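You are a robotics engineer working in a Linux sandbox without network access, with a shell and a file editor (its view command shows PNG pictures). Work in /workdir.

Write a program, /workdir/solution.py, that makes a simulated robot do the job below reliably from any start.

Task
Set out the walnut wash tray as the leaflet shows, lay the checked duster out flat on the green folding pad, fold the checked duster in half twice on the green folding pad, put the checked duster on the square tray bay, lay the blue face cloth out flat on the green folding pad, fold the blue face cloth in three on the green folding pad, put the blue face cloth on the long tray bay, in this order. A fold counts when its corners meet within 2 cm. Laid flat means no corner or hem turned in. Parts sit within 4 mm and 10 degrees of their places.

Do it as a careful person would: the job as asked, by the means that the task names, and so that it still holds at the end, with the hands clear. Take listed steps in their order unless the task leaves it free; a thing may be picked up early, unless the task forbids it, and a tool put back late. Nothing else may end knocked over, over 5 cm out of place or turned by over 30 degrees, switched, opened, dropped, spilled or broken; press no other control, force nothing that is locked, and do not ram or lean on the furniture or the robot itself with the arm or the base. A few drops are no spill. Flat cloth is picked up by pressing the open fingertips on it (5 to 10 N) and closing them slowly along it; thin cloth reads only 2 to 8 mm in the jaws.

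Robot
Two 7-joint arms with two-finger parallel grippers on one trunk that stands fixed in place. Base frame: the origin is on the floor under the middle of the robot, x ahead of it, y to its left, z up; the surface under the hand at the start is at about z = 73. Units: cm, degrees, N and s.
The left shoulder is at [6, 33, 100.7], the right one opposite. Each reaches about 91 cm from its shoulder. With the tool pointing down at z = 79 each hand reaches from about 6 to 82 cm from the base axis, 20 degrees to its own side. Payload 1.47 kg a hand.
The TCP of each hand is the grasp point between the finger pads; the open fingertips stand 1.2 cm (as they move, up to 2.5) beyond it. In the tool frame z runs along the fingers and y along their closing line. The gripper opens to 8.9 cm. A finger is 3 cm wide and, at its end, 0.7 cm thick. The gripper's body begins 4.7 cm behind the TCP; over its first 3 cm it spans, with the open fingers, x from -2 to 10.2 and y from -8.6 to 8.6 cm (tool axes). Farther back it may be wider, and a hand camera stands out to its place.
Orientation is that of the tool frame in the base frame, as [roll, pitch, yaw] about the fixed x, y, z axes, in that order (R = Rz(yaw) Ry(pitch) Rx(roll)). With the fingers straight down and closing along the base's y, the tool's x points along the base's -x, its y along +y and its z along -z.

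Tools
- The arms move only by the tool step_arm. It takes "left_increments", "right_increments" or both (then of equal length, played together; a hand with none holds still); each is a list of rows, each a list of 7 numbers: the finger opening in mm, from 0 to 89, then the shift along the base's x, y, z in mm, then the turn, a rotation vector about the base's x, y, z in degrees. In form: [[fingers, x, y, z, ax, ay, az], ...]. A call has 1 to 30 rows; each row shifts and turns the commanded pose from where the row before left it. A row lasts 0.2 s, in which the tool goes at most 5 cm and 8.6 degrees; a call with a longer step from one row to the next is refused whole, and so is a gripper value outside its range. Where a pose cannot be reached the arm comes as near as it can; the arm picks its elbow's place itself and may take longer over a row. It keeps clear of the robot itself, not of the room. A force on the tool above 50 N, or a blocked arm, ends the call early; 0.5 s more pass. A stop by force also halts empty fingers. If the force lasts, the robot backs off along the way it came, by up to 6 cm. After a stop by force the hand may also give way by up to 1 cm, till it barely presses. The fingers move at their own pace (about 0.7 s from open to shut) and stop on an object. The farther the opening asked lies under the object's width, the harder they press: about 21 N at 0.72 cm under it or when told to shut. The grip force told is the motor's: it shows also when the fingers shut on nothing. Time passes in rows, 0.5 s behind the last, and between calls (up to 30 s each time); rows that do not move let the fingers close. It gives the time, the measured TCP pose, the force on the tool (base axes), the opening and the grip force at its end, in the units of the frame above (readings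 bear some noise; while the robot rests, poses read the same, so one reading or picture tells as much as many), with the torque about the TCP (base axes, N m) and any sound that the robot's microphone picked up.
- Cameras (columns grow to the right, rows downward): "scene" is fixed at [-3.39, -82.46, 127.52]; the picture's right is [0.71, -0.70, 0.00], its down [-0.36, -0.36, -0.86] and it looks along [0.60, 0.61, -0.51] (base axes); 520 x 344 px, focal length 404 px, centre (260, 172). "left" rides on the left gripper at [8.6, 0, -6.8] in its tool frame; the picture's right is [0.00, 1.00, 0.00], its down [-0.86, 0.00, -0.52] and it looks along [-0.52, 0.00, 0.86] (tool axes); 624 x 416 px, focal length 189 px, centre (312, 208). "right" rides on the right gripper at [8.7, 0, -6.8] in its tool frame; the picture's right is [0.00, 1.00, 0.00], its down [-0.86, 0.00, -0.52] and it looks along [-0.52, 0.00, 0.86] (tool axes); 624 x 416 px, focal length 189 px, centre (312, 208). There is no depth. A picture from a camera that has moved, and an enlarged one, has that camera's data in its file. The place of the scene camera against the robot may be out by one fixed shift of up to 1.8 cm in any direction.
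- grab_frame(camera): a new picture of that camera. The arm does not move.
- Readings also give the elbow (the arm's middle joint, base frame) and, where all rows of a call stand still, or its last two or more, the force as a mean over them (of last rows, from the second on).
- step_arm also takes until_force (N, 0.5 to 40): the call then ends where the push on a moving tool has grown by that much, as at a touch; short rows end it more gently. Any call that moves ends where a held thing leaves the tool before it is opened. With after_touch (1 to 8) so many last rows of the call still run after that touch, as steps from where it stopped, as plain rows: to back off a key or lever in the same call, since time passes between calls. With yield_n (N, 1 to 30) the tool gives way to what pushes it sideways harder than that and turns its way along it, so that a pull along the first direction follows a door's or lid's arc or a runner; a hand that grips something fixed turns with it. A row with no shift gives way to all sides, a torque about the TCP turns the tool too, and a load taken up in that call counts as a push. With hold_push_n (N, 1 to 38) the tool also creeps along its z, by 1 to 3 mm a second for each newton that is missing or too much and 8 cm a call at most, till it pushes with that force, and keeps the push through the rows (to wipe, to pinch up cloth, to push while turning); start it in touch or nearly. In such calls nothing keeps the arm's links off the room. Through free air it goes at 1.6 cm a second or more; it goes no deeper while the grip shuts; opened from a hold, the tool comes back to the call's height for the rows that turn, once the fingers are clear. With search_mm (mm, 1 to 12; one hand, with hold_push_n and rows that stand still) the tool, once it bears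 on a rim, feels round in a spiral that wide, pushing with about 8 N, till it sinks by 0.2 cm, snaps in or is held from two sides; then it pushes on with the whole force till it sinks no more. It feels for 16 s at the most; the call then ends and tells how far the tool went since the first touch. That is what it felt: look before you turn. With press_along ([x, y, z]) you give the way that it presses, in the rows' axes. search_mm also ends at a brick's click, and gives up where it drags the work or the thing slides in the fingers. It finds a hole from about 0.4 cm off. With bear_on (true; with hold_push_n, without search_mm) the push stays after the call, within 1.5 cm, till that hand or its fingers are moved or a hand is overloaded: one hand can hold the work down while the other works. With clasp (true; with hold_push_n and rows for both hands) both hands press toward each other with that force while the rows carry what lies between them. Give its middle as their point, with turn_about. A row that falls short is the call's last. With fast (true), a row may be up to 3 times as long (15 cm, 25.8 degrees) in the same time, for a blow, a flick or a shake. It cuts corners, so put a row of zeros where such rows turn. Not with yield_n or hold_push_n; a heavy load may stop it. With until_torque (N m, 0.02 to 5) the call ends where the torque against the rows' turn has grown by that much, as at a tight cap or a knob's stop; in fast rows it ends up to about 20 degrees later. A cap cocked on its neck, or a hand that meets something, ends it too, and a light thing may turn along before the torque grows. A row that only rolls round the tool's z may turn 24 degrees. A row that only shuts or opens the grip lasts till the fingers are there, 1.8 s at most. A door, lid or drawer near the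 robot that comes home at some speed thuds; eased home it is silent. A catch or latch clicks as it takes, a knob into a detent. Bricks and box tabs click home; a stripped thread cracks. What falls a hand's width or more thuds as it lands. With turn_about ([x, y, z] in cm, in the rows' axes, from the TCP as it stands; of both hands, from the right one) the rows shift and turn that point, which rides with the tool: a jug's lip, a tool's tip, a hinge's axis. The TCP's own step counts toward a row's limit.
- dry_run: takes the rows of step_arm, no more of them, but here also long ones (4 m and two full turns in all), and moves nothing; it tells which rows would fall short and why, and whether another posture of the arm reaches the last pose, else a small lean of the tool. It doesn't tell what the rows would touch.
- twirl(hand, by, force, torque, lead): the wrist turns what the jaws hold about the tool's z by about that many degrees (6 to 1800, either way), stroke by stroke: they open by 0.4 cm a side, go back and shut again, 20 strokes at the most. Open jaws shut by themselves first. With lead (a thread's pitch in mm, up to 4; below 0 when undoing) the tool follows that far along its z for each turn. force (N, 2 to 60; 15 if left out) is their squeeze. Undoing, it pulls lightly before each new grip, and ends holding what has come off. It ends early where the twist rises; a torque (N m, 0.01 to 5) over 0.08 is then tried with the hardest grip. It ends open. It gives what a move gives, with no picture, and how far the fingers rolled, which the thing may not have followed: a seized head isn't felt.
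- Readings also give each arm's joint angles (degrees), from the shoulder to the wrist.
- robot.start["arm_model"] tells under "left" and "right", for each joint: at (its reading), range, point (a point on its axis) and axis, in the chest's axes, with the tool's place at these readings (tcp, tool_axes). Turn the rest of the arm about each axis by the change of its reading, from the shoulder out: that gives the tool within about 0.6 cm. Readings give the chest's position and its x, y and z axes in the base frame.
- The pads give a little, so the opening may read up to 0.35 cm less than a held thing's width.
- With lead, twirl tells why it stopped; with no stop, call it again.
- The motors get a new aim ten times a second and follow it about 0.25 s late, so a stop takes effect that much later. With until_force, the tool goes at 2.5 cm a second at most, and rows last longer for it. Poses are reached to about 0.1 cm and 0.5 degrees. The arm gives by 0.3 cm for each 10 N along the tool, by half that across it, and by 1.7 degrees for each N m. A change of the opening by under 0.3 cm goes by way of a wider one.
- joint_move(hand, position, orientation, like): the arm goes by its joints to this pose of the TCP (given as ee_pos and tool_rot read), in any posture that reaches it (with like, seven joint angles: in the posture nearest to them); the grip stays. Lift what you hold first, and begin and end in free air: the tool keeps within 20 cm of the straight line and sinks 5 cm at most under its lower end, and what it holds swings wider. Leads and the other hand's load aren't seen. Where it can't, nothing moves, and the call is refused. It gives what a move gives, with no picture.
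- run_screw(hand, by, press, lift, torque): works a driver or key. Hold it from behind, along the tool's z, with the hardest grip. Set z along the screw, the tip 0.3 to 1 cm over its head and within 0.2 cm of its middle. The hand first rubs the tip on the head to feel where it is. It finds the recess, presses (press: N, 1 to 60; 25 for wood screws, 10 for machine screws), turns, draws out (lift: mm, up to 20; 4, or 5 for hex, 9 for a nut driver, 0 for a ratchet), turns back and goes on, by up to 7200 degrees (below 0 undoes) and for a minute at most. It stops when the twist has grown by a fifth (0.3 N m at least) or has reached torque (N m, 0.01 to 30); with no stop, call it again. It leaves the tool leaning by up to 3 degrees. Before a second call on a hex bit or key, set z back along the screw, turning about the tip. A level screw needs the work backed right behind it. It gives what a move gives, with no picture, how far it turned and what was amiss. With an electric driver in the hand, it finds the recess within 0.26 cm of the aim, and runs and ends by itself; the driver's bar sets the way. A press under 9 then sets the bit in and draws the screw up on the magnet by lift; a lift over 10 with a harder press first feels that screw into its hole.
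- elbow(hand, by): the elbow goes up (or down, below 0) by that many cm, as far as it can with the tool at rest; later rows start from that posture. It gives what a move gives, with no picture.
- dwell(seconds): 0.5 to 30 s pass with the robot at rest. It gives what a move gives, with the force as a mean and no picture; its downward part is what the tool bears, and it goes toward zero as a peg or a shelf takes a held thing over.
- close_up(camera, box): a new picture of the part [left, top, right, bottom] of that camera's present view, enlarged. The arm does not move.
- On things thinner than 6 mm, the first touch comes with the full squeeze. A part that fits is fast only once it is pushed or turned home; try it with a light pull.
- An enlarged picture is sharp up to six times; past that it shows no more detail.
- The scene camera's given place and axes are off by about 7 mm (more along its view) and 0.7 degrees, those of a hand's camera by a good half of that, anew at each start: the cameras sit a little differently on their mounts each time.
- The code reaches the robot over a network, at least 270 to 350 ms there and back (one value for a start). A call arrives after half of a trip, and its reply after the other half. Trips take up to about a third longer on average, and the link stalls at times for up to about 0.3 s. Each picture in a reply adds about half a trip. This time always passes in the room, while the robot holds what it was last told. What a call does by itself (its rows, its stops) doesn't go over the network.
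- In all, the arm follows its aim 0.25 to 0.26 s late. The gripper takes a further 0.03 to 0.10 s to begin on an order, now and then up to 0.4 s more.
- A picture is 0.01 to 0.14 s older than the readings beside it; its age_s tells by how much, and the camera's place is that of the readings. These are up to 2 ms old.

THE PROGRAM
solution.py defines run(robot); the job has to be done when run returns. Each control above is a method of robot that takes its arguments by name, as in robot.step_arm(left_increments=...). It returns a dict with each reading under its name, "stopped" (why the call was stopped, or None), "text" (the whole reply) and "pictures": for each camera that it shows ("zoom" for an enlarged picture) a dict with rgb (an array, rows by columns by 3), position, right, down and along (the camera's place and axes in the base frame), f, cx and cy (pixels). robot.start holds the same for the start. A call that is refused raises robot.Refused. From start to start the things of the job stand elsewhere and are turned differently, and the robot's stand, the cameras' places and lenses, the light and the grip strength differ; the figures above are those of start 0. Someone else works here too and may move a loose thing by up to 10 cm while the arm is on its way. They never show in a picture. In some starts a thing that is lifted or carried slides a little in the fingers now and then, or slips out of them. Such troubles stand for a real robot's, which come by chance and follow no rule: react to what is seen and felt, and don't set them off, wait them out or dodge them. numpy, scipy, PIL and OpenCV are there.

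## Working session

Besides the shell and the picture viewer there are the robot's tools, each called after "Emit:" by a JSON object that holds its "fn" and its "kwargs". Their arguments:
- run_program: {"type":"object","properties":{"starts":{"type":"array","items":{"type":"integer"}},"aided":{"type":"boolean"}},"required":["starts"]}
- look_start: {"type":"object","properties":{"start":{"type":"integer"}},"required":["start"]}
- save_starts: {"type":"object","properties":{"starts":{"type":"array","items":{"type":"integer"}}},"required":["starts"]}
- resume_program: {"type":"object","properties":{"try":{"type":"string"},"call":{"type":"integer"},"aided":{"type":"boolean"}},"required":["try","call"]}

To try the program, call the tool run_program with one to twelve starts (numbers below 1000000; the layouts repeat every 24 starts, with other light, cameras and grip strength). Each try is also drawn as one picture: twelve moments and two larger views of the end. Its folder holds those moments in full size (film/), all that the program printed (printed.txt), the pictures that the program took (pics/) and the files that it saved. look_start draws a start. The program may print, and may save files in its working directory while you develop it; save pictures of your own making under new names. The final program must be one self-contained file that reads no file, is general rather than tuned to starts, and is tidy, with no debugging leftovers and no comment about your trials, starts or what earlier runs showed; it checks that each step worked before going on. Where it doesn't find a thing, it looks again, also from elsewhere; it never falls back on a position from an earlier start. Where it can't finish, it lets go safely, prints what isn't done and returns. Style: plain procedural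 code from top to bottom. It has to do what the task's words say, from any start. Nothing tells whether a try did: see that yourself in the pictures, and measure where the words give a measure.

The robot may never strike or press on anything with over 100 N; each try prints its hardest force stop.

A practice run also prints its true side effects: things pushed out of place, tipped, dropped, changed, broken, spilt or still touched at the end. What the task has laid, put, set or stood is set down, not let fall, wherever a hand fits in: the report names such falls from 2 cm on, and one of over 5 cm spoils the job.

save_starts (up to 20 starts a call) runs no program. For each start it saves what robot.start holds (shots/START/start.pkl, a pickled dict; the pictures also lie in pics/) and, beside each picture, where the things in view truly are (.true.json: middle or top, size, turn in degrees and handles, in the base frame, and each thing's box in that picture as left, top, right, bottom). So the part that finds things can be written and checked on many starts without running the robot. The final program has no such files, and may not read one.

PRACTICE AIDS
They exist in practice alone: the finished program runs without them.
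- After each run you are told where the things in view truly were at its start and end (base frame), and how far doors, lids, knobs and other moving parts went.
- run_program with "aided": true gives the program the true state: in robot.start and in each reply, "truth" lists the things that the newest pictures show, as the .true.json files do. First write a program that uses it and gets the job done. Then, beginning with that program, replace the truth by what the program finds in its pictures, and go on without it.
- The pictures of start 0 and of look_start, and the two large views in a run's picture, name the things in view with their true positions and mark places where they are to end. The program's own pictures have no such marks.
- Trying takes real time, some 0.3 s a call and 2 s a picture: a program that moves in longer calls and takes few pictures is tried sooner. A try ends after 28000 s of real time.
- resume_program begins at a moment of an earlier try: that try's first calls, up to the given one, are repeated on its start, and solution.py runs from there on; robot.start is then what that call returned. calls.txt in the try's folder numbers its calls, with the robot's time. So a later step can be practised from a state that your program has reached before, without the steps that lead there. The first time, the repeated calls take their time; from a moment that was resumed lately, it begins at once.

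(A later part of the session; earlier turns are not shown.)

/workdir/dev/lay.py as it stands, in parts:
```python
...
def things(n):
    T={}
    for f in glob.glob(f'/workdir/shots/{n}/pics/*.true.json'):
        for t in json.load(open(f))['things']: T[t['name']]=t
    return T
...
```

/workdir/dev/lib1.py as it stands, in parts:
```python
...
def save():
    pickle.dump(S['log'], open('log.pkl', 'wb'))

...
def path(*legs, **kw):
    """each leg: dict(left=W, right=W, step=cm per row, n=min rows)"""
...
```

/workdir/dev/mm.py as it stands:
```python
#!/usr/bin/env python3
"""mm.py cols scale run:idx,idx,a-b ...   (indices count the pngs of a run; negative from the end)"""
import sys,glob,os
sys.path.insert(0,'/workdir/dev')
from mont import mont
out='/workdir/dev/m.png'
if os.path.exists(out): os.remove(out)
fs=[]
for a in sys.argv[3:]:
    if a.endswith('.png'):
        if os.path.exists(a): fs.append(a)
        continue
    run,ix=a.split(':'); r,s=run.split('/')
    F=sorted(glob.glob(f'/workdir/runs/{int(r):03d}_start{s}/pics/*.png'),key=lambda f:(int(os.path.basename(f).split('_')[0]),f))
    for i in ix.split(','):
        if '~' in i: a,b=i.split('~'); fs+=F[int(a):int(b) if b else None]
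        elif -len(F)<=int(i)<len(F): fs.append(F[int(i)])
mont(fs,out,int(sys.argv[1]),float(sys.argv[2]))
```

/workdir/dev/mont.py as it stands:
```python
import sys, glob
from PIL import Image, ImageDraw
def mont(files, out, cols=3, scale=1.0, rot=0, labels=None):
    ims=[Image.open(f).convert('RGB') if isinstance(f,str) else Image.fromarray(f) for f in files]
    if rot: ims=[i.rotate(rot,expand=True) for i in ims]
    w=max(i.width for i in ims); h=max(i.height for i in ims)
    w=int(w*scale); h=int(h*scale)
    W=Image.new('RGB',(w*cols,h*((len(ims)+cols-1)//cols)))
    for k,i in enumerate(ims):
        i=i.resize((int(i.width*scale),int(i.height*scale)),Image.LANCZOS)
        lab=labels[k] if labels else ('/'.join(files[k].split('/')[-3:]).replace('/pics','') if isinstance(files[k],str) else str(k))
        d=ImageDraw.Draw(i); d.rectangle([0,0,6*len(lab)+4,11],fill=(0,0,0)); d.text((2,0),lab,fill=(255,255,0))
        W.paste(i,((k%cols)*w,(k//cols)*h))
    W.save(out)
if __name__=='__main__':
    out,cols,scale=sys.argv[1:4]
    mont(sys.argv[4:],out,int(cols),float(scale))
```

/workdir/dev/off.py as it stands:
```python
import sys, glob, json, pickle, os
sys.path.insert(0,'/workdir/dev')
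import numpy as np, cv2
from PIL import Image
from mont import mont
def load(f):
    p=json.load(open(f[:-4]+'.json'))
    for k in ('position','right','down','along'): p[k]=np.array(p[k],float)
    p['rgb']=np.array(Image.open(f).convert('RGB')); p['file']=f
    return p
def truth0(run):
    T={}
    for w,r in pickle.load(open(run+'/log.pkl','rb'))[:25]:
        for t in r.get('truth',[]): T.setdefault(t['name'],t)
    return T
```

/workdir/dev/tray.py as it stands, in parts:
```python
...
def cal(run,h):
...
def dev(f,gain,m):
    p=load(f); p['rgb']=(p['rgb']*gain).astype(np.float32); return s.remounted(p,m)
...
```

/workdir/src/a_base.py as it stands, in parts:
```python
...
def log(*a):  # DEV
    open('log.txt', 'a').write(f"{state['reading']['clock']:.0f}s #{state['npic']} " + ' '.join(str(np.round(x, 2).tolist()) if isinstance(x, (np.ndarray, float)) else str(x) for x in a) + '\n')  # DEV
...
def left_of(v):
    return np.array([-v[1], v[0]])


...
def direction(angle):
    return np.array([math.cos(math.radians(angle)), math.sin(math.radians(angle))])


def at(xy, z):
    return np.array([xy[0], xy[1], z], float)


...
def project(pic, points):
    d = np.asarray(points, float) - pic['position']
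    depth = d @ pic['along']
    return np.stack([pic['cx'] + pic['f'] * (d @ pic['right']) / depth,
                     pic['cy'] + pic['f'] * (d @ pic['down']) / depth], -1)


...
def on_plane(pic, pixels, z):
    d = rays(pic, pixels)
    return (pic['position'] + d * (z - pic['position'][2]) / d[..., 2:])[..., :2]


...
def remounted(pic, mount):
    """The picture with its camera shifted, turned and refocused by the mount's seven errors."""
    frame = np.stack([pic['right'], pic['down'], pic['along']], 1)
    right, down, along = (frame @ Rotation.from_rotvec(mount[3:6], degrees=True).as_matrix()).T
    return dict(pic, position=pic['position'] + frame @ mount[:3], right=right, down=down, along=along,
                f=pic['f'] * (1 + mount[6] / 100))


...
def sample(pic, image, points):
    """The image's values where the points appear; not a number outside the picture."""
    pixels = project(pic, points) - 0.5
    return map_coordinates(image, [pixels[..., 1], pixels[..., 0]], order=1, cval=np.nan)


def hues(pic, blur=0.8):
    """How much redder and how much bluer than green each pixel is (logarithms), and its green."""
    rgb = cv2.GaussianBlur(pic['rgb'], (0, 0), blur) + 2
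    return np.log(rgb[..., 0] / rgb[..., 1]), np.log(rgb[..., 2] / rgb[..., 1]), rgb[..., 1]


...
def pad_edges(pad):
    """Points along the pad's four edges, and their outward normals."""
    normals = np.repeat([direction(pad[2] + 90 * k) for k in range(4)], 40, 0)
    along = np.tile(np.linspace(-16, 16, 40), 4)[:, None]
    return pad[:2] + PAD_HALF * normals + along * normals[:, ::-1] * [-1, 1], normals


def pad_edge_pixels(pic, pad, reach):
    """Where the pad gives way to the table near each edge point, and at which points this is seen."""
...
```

View /workdir/dev/m.png

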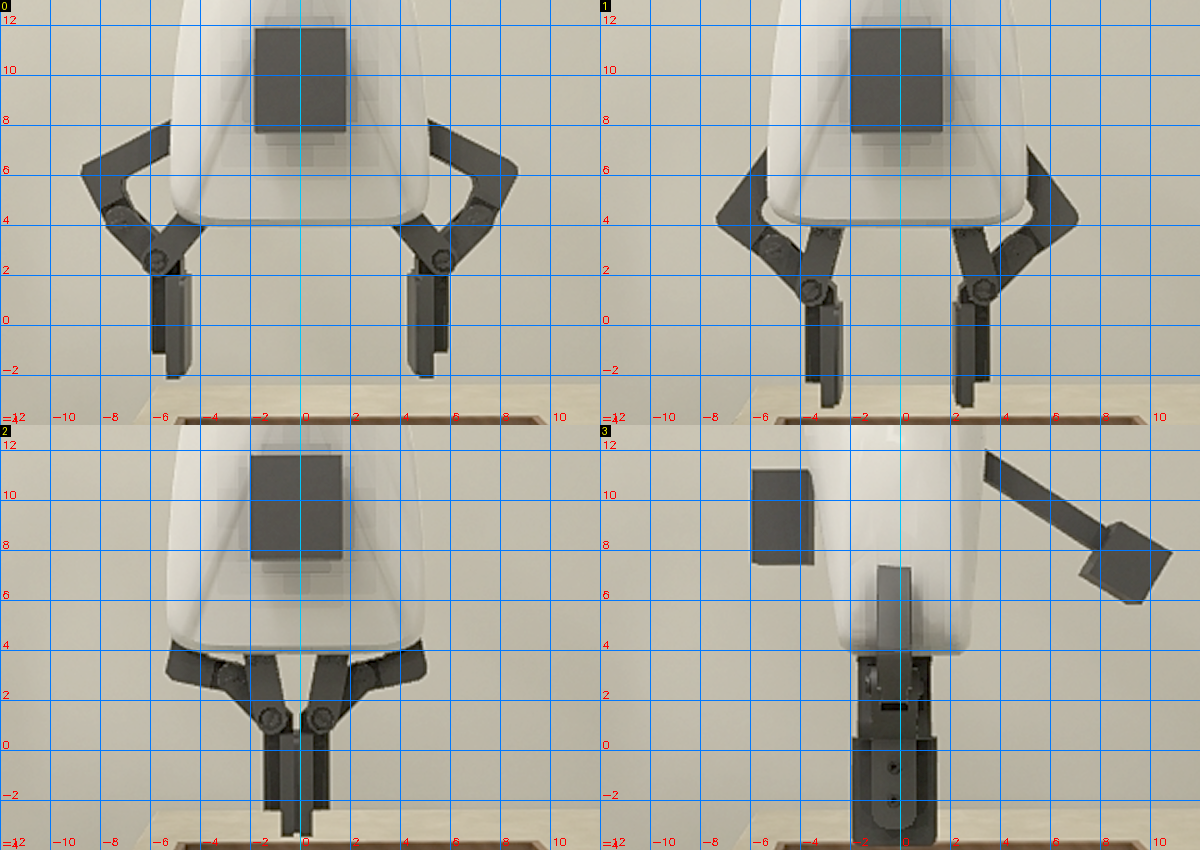

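```bash
cd /workdir; cat > /tmp/g.py <<'E'
import sys; sys.path.insert(0,'/workdir/dev')
from tray import *
from lay import things
from scipy.optimize import least_squares
np.set_printoptions(precision=2,suppress=True,linewidth=160)
for n in (1,2,4,8):
  run=f'/workdir/runs/010_start{n}'; P=np.r_[things(n)['green folding pad']['top'][:2],0]
  R=pickle.load(open(run+'/log.pkl','rb'))
  for h in ('left','right'):
    fs=sorted(glob.glob(run+f'/pics/*_{h}.png')); fs=fs[2:5] if h=='left' else fs[1:4]
    for f in fs:
        p=load(f); p['rgb']=p['rgb'].astype(np.float32)
        grid = np.array([s.at(P[:2] + [x, y], 73.3) for x in range(-10, 11, 2) for y in range(-10, 11, 2)])
        p['rgb']=p['rgb']*(s.PAD_COLOUR / [np.nanmedian(s.sample(p, p['rgb'][..., k], grid)) for k in range(3)]).astype(np.float32)
        x=np.zeros(6); pts,nr=s.pad_edges(P)
        for reach in (1.8,.9,.7):
            px,seen=s.pad_edge_pixels(s.remounted(p,np.r_[x,0]),P,reach)
            r=least_squares(lambda x:((s.on_plane(s.remounted(p,np.r_[x,0]),px,73.3)-pts[seen])*nr[seen]).sum(1)/0.03,x,loss='soft_l1'); x=r.x
        c=s.on_plane(p,s.project(s.remounted(p,np.r_[x,0]),s.at(P,73.3)),73.3)-P[:2]
        print(n,h,f[-13:-4],x,'centre err',c,'rms',round(float(np.std(r.fun))*0.03,3),'age',p['age_s'],'chest',R[int(os.path.basename(f)[:3])-1]['chest position'])
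E
python3 /tmp/g.py
```

```text
1 left /009_left [-0.03 -0.19 -0.11 -0.37  0.08 -0.34] centre err [0.01 0.03] rms 0.024 age 0.107 chest [-0.01, 0.01, 100.7]Traceback (most recent call last):
  File "/tmp/g.py", line 20, in <module>
    print(n,h,f[-13:-4],x,'centre err',c,'rms',round(float(np.std(r.fun))*0.03,3),'age',p['age_s'],'chest',R[int(os.path.basename(f)[:3])-1]['chest position'])
                                                                                                           ~~~~~~~~~~~~~~~~~~~~~~~~~~~~~~~~~^^^^^^^^^^^^^^^^^^
KeyError: 'chest position'
```

```bash
cd /workdir; sed -i "s/,'chest',R.*$/)/; s/fs=fs\[2:5\] if h=='left' else fs\[1:4\]/fs=fs[2:5] if h=='left' else fs[1:4]/" /tmp/g.py; python3 /tmp/g.py; ls runs/010_start1/pics | grep png | head -12 | tr '\n' ' '
```

```text
1 left /009_left [-0.03 -0.19 -0.11 -0.37  0.08 -0.34] centre err [0.01 0.03] rms 0.024 age 0.107
1 left /012_left [-0.16 -0.17 -0.1  -0.39  0.32 -0.18] centre err [-0.01 -0.05] rms 0.019 age 0.132
1 left /014_left [-0.17 -0.17 -0.11 -0.22  0.31 -0.28] centre err [0.01 0.04] rms 0.018 age 0.131
1 right 018_right [ 0.12  0.14  0.24 -0.05 -0.08  0.37] centre err [ 0.13 -0.22] rms 0.016 age 0.128
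1 right 021_right [-0.13  0.3   0.36 -0.15 -0.01  0.37] centre err [ 0.49 -0.09] rms 0.02 age 0.124
1 right 023_right [-0.21  0.21  0.24  0.07 -0.08  0.36] centre err [0.27 0.15] rms 0.015 age 0.124
2 left /007_left [-0.05 -0.12 -0.73 -0.09  0.27 -0.08] centre err [-0.11 -0.22] rms 0.025 age 0.035
2 left /010_left [-0.03 -0.11 -0.71 -0.1   0.17 -0.1 ] centre err [-0.28  0.02] rms 0.02 age 0.039
2 left /012_left [ 0.01  0.01 -0.7   0.09  0.15 -0.06] centre err [ 0.1  -0.03] rms 0.016 age 0.045
2 right 016_right [ 0.29  0.   -0.47  0.13  0.08  0.08] centre err [0.34 0.17] rms 0.014 age 0.032
2 right 019_right [ 0.15  0.17 -0.3   0.13  0.17  0.13] centre err [0.01 0.24] rms 0.017 age 0.019
2 right 021_right [ 0.17  0.19 -0.4   0.4  -0.01  0.01] centre err [-0.16 -0.  ] rms 0.012 age 0.023
4 left /009_left [-0.11 -0.22 -0.32 -0.42  0.03 -0.22] centre err [ 0.12 -0.  ] rms 0.019 age 0.031
4 left /011_left [-0.13 -0.24 -0.28 -0.4   0.08 -0.14] centre err [-0.13 -0.11] rms 0.018 age 0.035
4 left /014_left [-0.24 -0.21 -0.29 -0.21  0.12 -0.21] centre err [-0.16  0.07] rms 0.015 age 0.02
4 right 018_right [-0.06 -0.26 -0.16 -0.38  0.36 -0.33] centre err [0.12 0.04] rms 0.021 age 0.028
4 right 021_right [-0.32 -0.18 -0.03 -0.5   0.6  -0.23] centre err [ 0.06 -0.08] rms 0.012 age 0.04
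4 right 023_right [-0.41 -0.31 -0.15 -0.41  0.53 -0.26] centre err [ 0.1  -0.07] rms 0.013 age 0.015
8 left /009_left [ 0.14 -0.25 -0.01 -0.11 -0.25  0.19] centre err [-0.01 -0.18] rms 0.015 age 0.049
8 left /011_left [ 0.07 -0.24  0.05 -0.3  -0.09  0.26] centre err [-0.09  0.07] rms 0.015 age 0.05
8 left /014_left [ 0.07 -0.32 -0.03 -0.14 -0.    0.26] centre err [0.06 0.24] rms 0.013 age 0.024
8 right 018_right [-0.01  0.27 -0.07 -0.46 -0.33 -0.36] centre err [-0.27 -0.54] rms 0.017 age 0.05
8 right 021_right [-0.2   0.15 -0.04 -0.62 -0.36 -0.34] centre err [ 0.43 -0.41] rms 0.017 age 0.041
8 right 023_right [-0.06 -0.04 -0.1  -0.43 -0.51 -0.4 ] centre err [0.33 0.21] rms 0.015 age 0.032
000_left.png 000_right.png 000_scene.png 007_left.png 009_left.png 012_left.png 014_left.png 018_right.png 021_right.png 023_right.png 027_left.png 034_right.png 
```

```bash
cd /workdir; ls runs/003_start0/pics | grep png | tr '\n' ' '; ls runs/004_start1/pics | grep png | tr '\n' ' '; python3 dev/mm.py 3 0.8 4/1:3~12
```

```text
000_left.png 000_right.png 000_scene.png 001_zoom.png 003_right.png 004_zoom.png 000_left.png 000_right.png 000_scene.png 002_right.png 003_zoom.png 
```

View /workdir/dev/m.png

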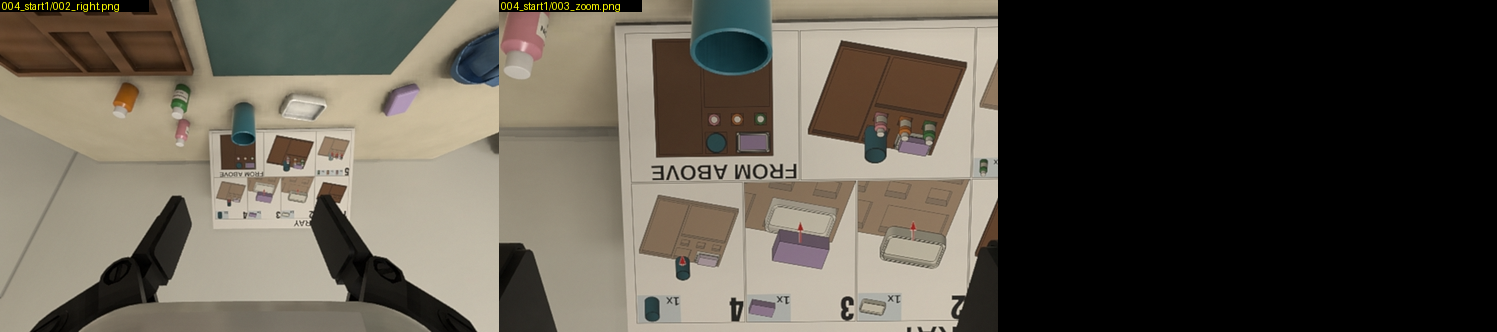

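```bash
cd /workdir; python3 - <<'E'
from PIL import Image
import glob
fs=['runs/003_start0/pics/001_zoom.png','runs/003_start0/pics/004_zoom.png','runs/004_start1/pics/003_zoom.png','runs/004_start2/pics/003_zoom.png']
W=Image.new('RGB',(1500,1000))
for i,f in enumerate(fs):
    im=Image.open(f).convert('RGB'); 
    if i: im=im.rotate(180)
    W.paste(im.resize((750,500),Image.LANCZOS),((i%2)*750,(i//2)*500))
W.save('dev/m.png')
E
```

```text
(no output)
```

View /workdir/dev/m.png

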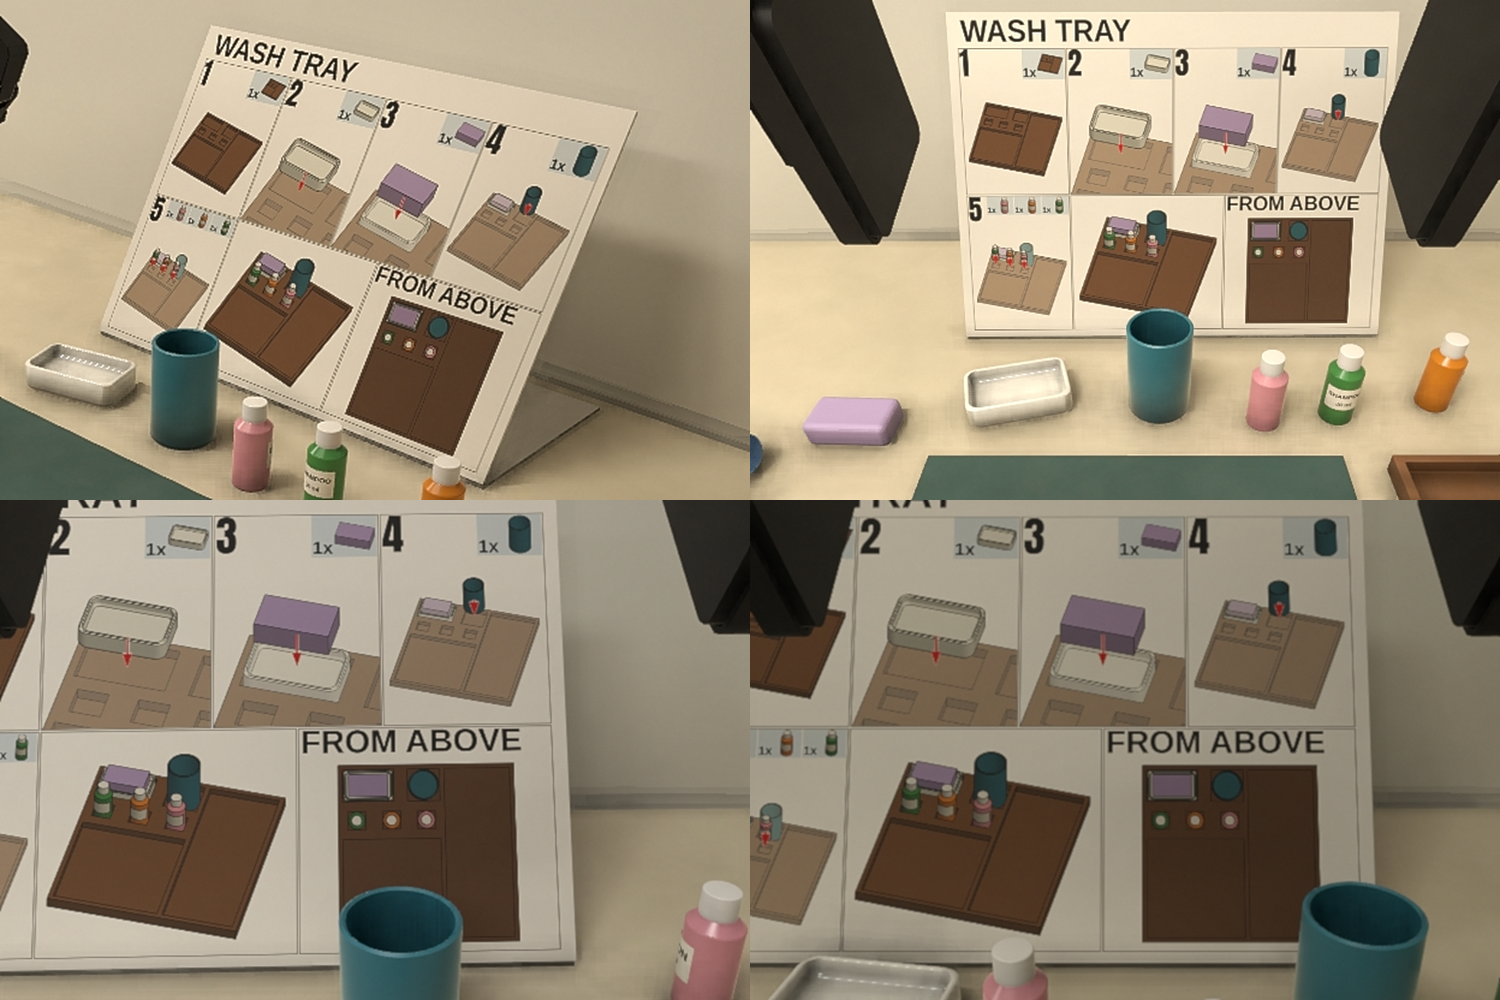

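```bash
cd /workdir; for n in 0 3 7; do grep -hE "^\S+ \S+ \[(ready|end|taut)" runs/010_start$n/log.txt | cut -c1-32 | tr '\n' ';'; echo; done
cat > /tmp/g.py <<'E'
import sys; sys.path.insert(0,'/workdir/dev')
from tray import *
from lay import things
np.set_printoptions(precision=2,suppress=True,linewidth=170)
D={}
for n in range(8,15):
    run=f'/workdir/runs/008_start{n}'; T=things(n)
    F=sorted(glob.glob(run+'/pics/*.png'),key=lambda f:(int(os.path.basename(f).split('_')[0]),f))
    for h,i in (('right',10),('left',15)):
        try: g,m,pd=cal(run,h)
        except Exception as e: print(n,h,e); continue
        p=dev(F[i],g,m); r,b,gr=s.hues(p)
        for k,t in T.items():
            if not any(w in k for w in('soap','mug','bottle')): continue
            c=np.array(t['centre']); a=np.arange(0,360,10); ring=np.stack([np.cos(np.radians(a)),np.sin(np.radians(a))],1)
            if 'bottle' in k: pts=np.c_[c[:2]+ring*1.3,np.full(36,78.5)]
            elif 'mug' in k: pts=np.c_[c[:2]+ring*2.62,np.full(36,81.5)]
            elif 'guest' in k: pts=np.c_[c[:2]+ring*1.2,np.full(36,75.4)]
            else:
                u=s.direction(t['yaw']); pts=np.array([s.at(c[:2]+u*x+s.left_of(u)*y,75.4) for x in np.arange(-3.5,3.6,.5) for y in(-2.55,2.55)])
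            v=np.stack([s.sample(p,x,pts) for x in (r,b,gr)],1)
            if np.isnan(v).any(): continue
            D.setdefault(k,[]).append(np.percentile(v,[15,50,85],axis=0).T.ravel())
            if 'dish' in k:
                pts=np.c_[c[:2]+ring*6,np.full(36,73)]; v=np.stack([s.sample(p,x,pts) for x in (r,b,gr)],1); D.setdefault('table',[]).append(np.nanpercentile(v,[15,50,85],axis=0).T.ravel())
                pts=np.c_[c[:2]+ring*1.2,np.full(36,73.4)]; v=np.stack([s.sample(p,x,pts) for x in (r,b,gr)],1); D.setdefault('dish floor',[]).append(np.nanpercentile(v,[15,50,85],axis=0).T.ravel())
for k,v in D.items():
    v=np.array(v); print(k,len(v)); print('  min',v.min(0)); print('  max',v.max(0))
E
python3 /tmp/g.py
```

```text
48s #10 [ready] rt=48 L[39.81, 2;126s #18 [taut] rt=387 L[55.51, ;300s #36 [taut] rt=1022 L[55.55,;398s #50 [end] rt=1340 L[42.75, ;
47s #10 [ready] rt=53 L[39.88, 2;114s #18 [taut] rt=351 L[50.39, ;394s #55 [taut] rt=1428 L[50.89,;406s #56 [end] rt=1464 L[37.53, ;
47s #10 [ready] rt=53 L[40.01, 3;157s #27 [taut] rt=592 L[50.51, ;293s #45 [end] rt=997 L[38.25, 3;
teal tooth mug 1
  min [ -0.57  -0.34  -0.05  -0.08   0.05   0.08 130.81 159.77 200.01]
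  max [ -0.57  -0.34  -0.05  -0.08   0.05   0.08 130.81 159.77 200.01]
green shampoo bottle 6
  min [ -0.57  -0.47  -0.39  -0.67  -0.63  -0.58  75.53 114.76 132.74]
  max [ -0.48  -0.24   0.03  -0.63  -0.45  -0.05 125.08 154.37 247.48]
orange shower gel bottle 6
  min [  0.     0.35   0.49  -1.21  -0.97  -0.36  67.76 103.59 131.29]
  max [  0.25   0.49   0.52  -1.09  -0.46  -0.01 112.45 144.95 282.27]
pink lotion bottle 6
  min [  0.03   0.34   0.38  -0.17  -0.04   0.    90.5  103.5  138.48]
  max [  0.17   0.4    0.42  -0.05  -0.01   0.02 125.23 159.5  257.  ]
white soap dish 7
  min [  0.02   0.03   0.04  -0.1   -0.1   -0.09 176.18 187.98 195.74]
  max [  0.05   0.05   0.06  -0.07  -0.06  -0.04 215.06 227.52 237.59]
table 7
  min [  0.07   0.08   0.08  -0.2   -0.19  -0.18 138.61 164.49 181.44]
  max [  0.09   0.1    0.1   -0.17  -0.16  -0.16 175.44 188.25 202.48]
dish floor 7
  min [  0.04   0.04   0.04  -0.1   -0.09  -0.09 172.92 182.73 189.35]
  max [  0.05   0.06   0.06  -0.08  -0.07  -0.07 187.1  205.54 210.97]
lilac guest soap 7
  min [  0.14   0.14   0.14   0.15   0.15   0.15 163.09 165.09 167.01]
  max [  0.15   0.16   0.16   0.18   0.18   0.18 191.55 195.33 197.34]
```

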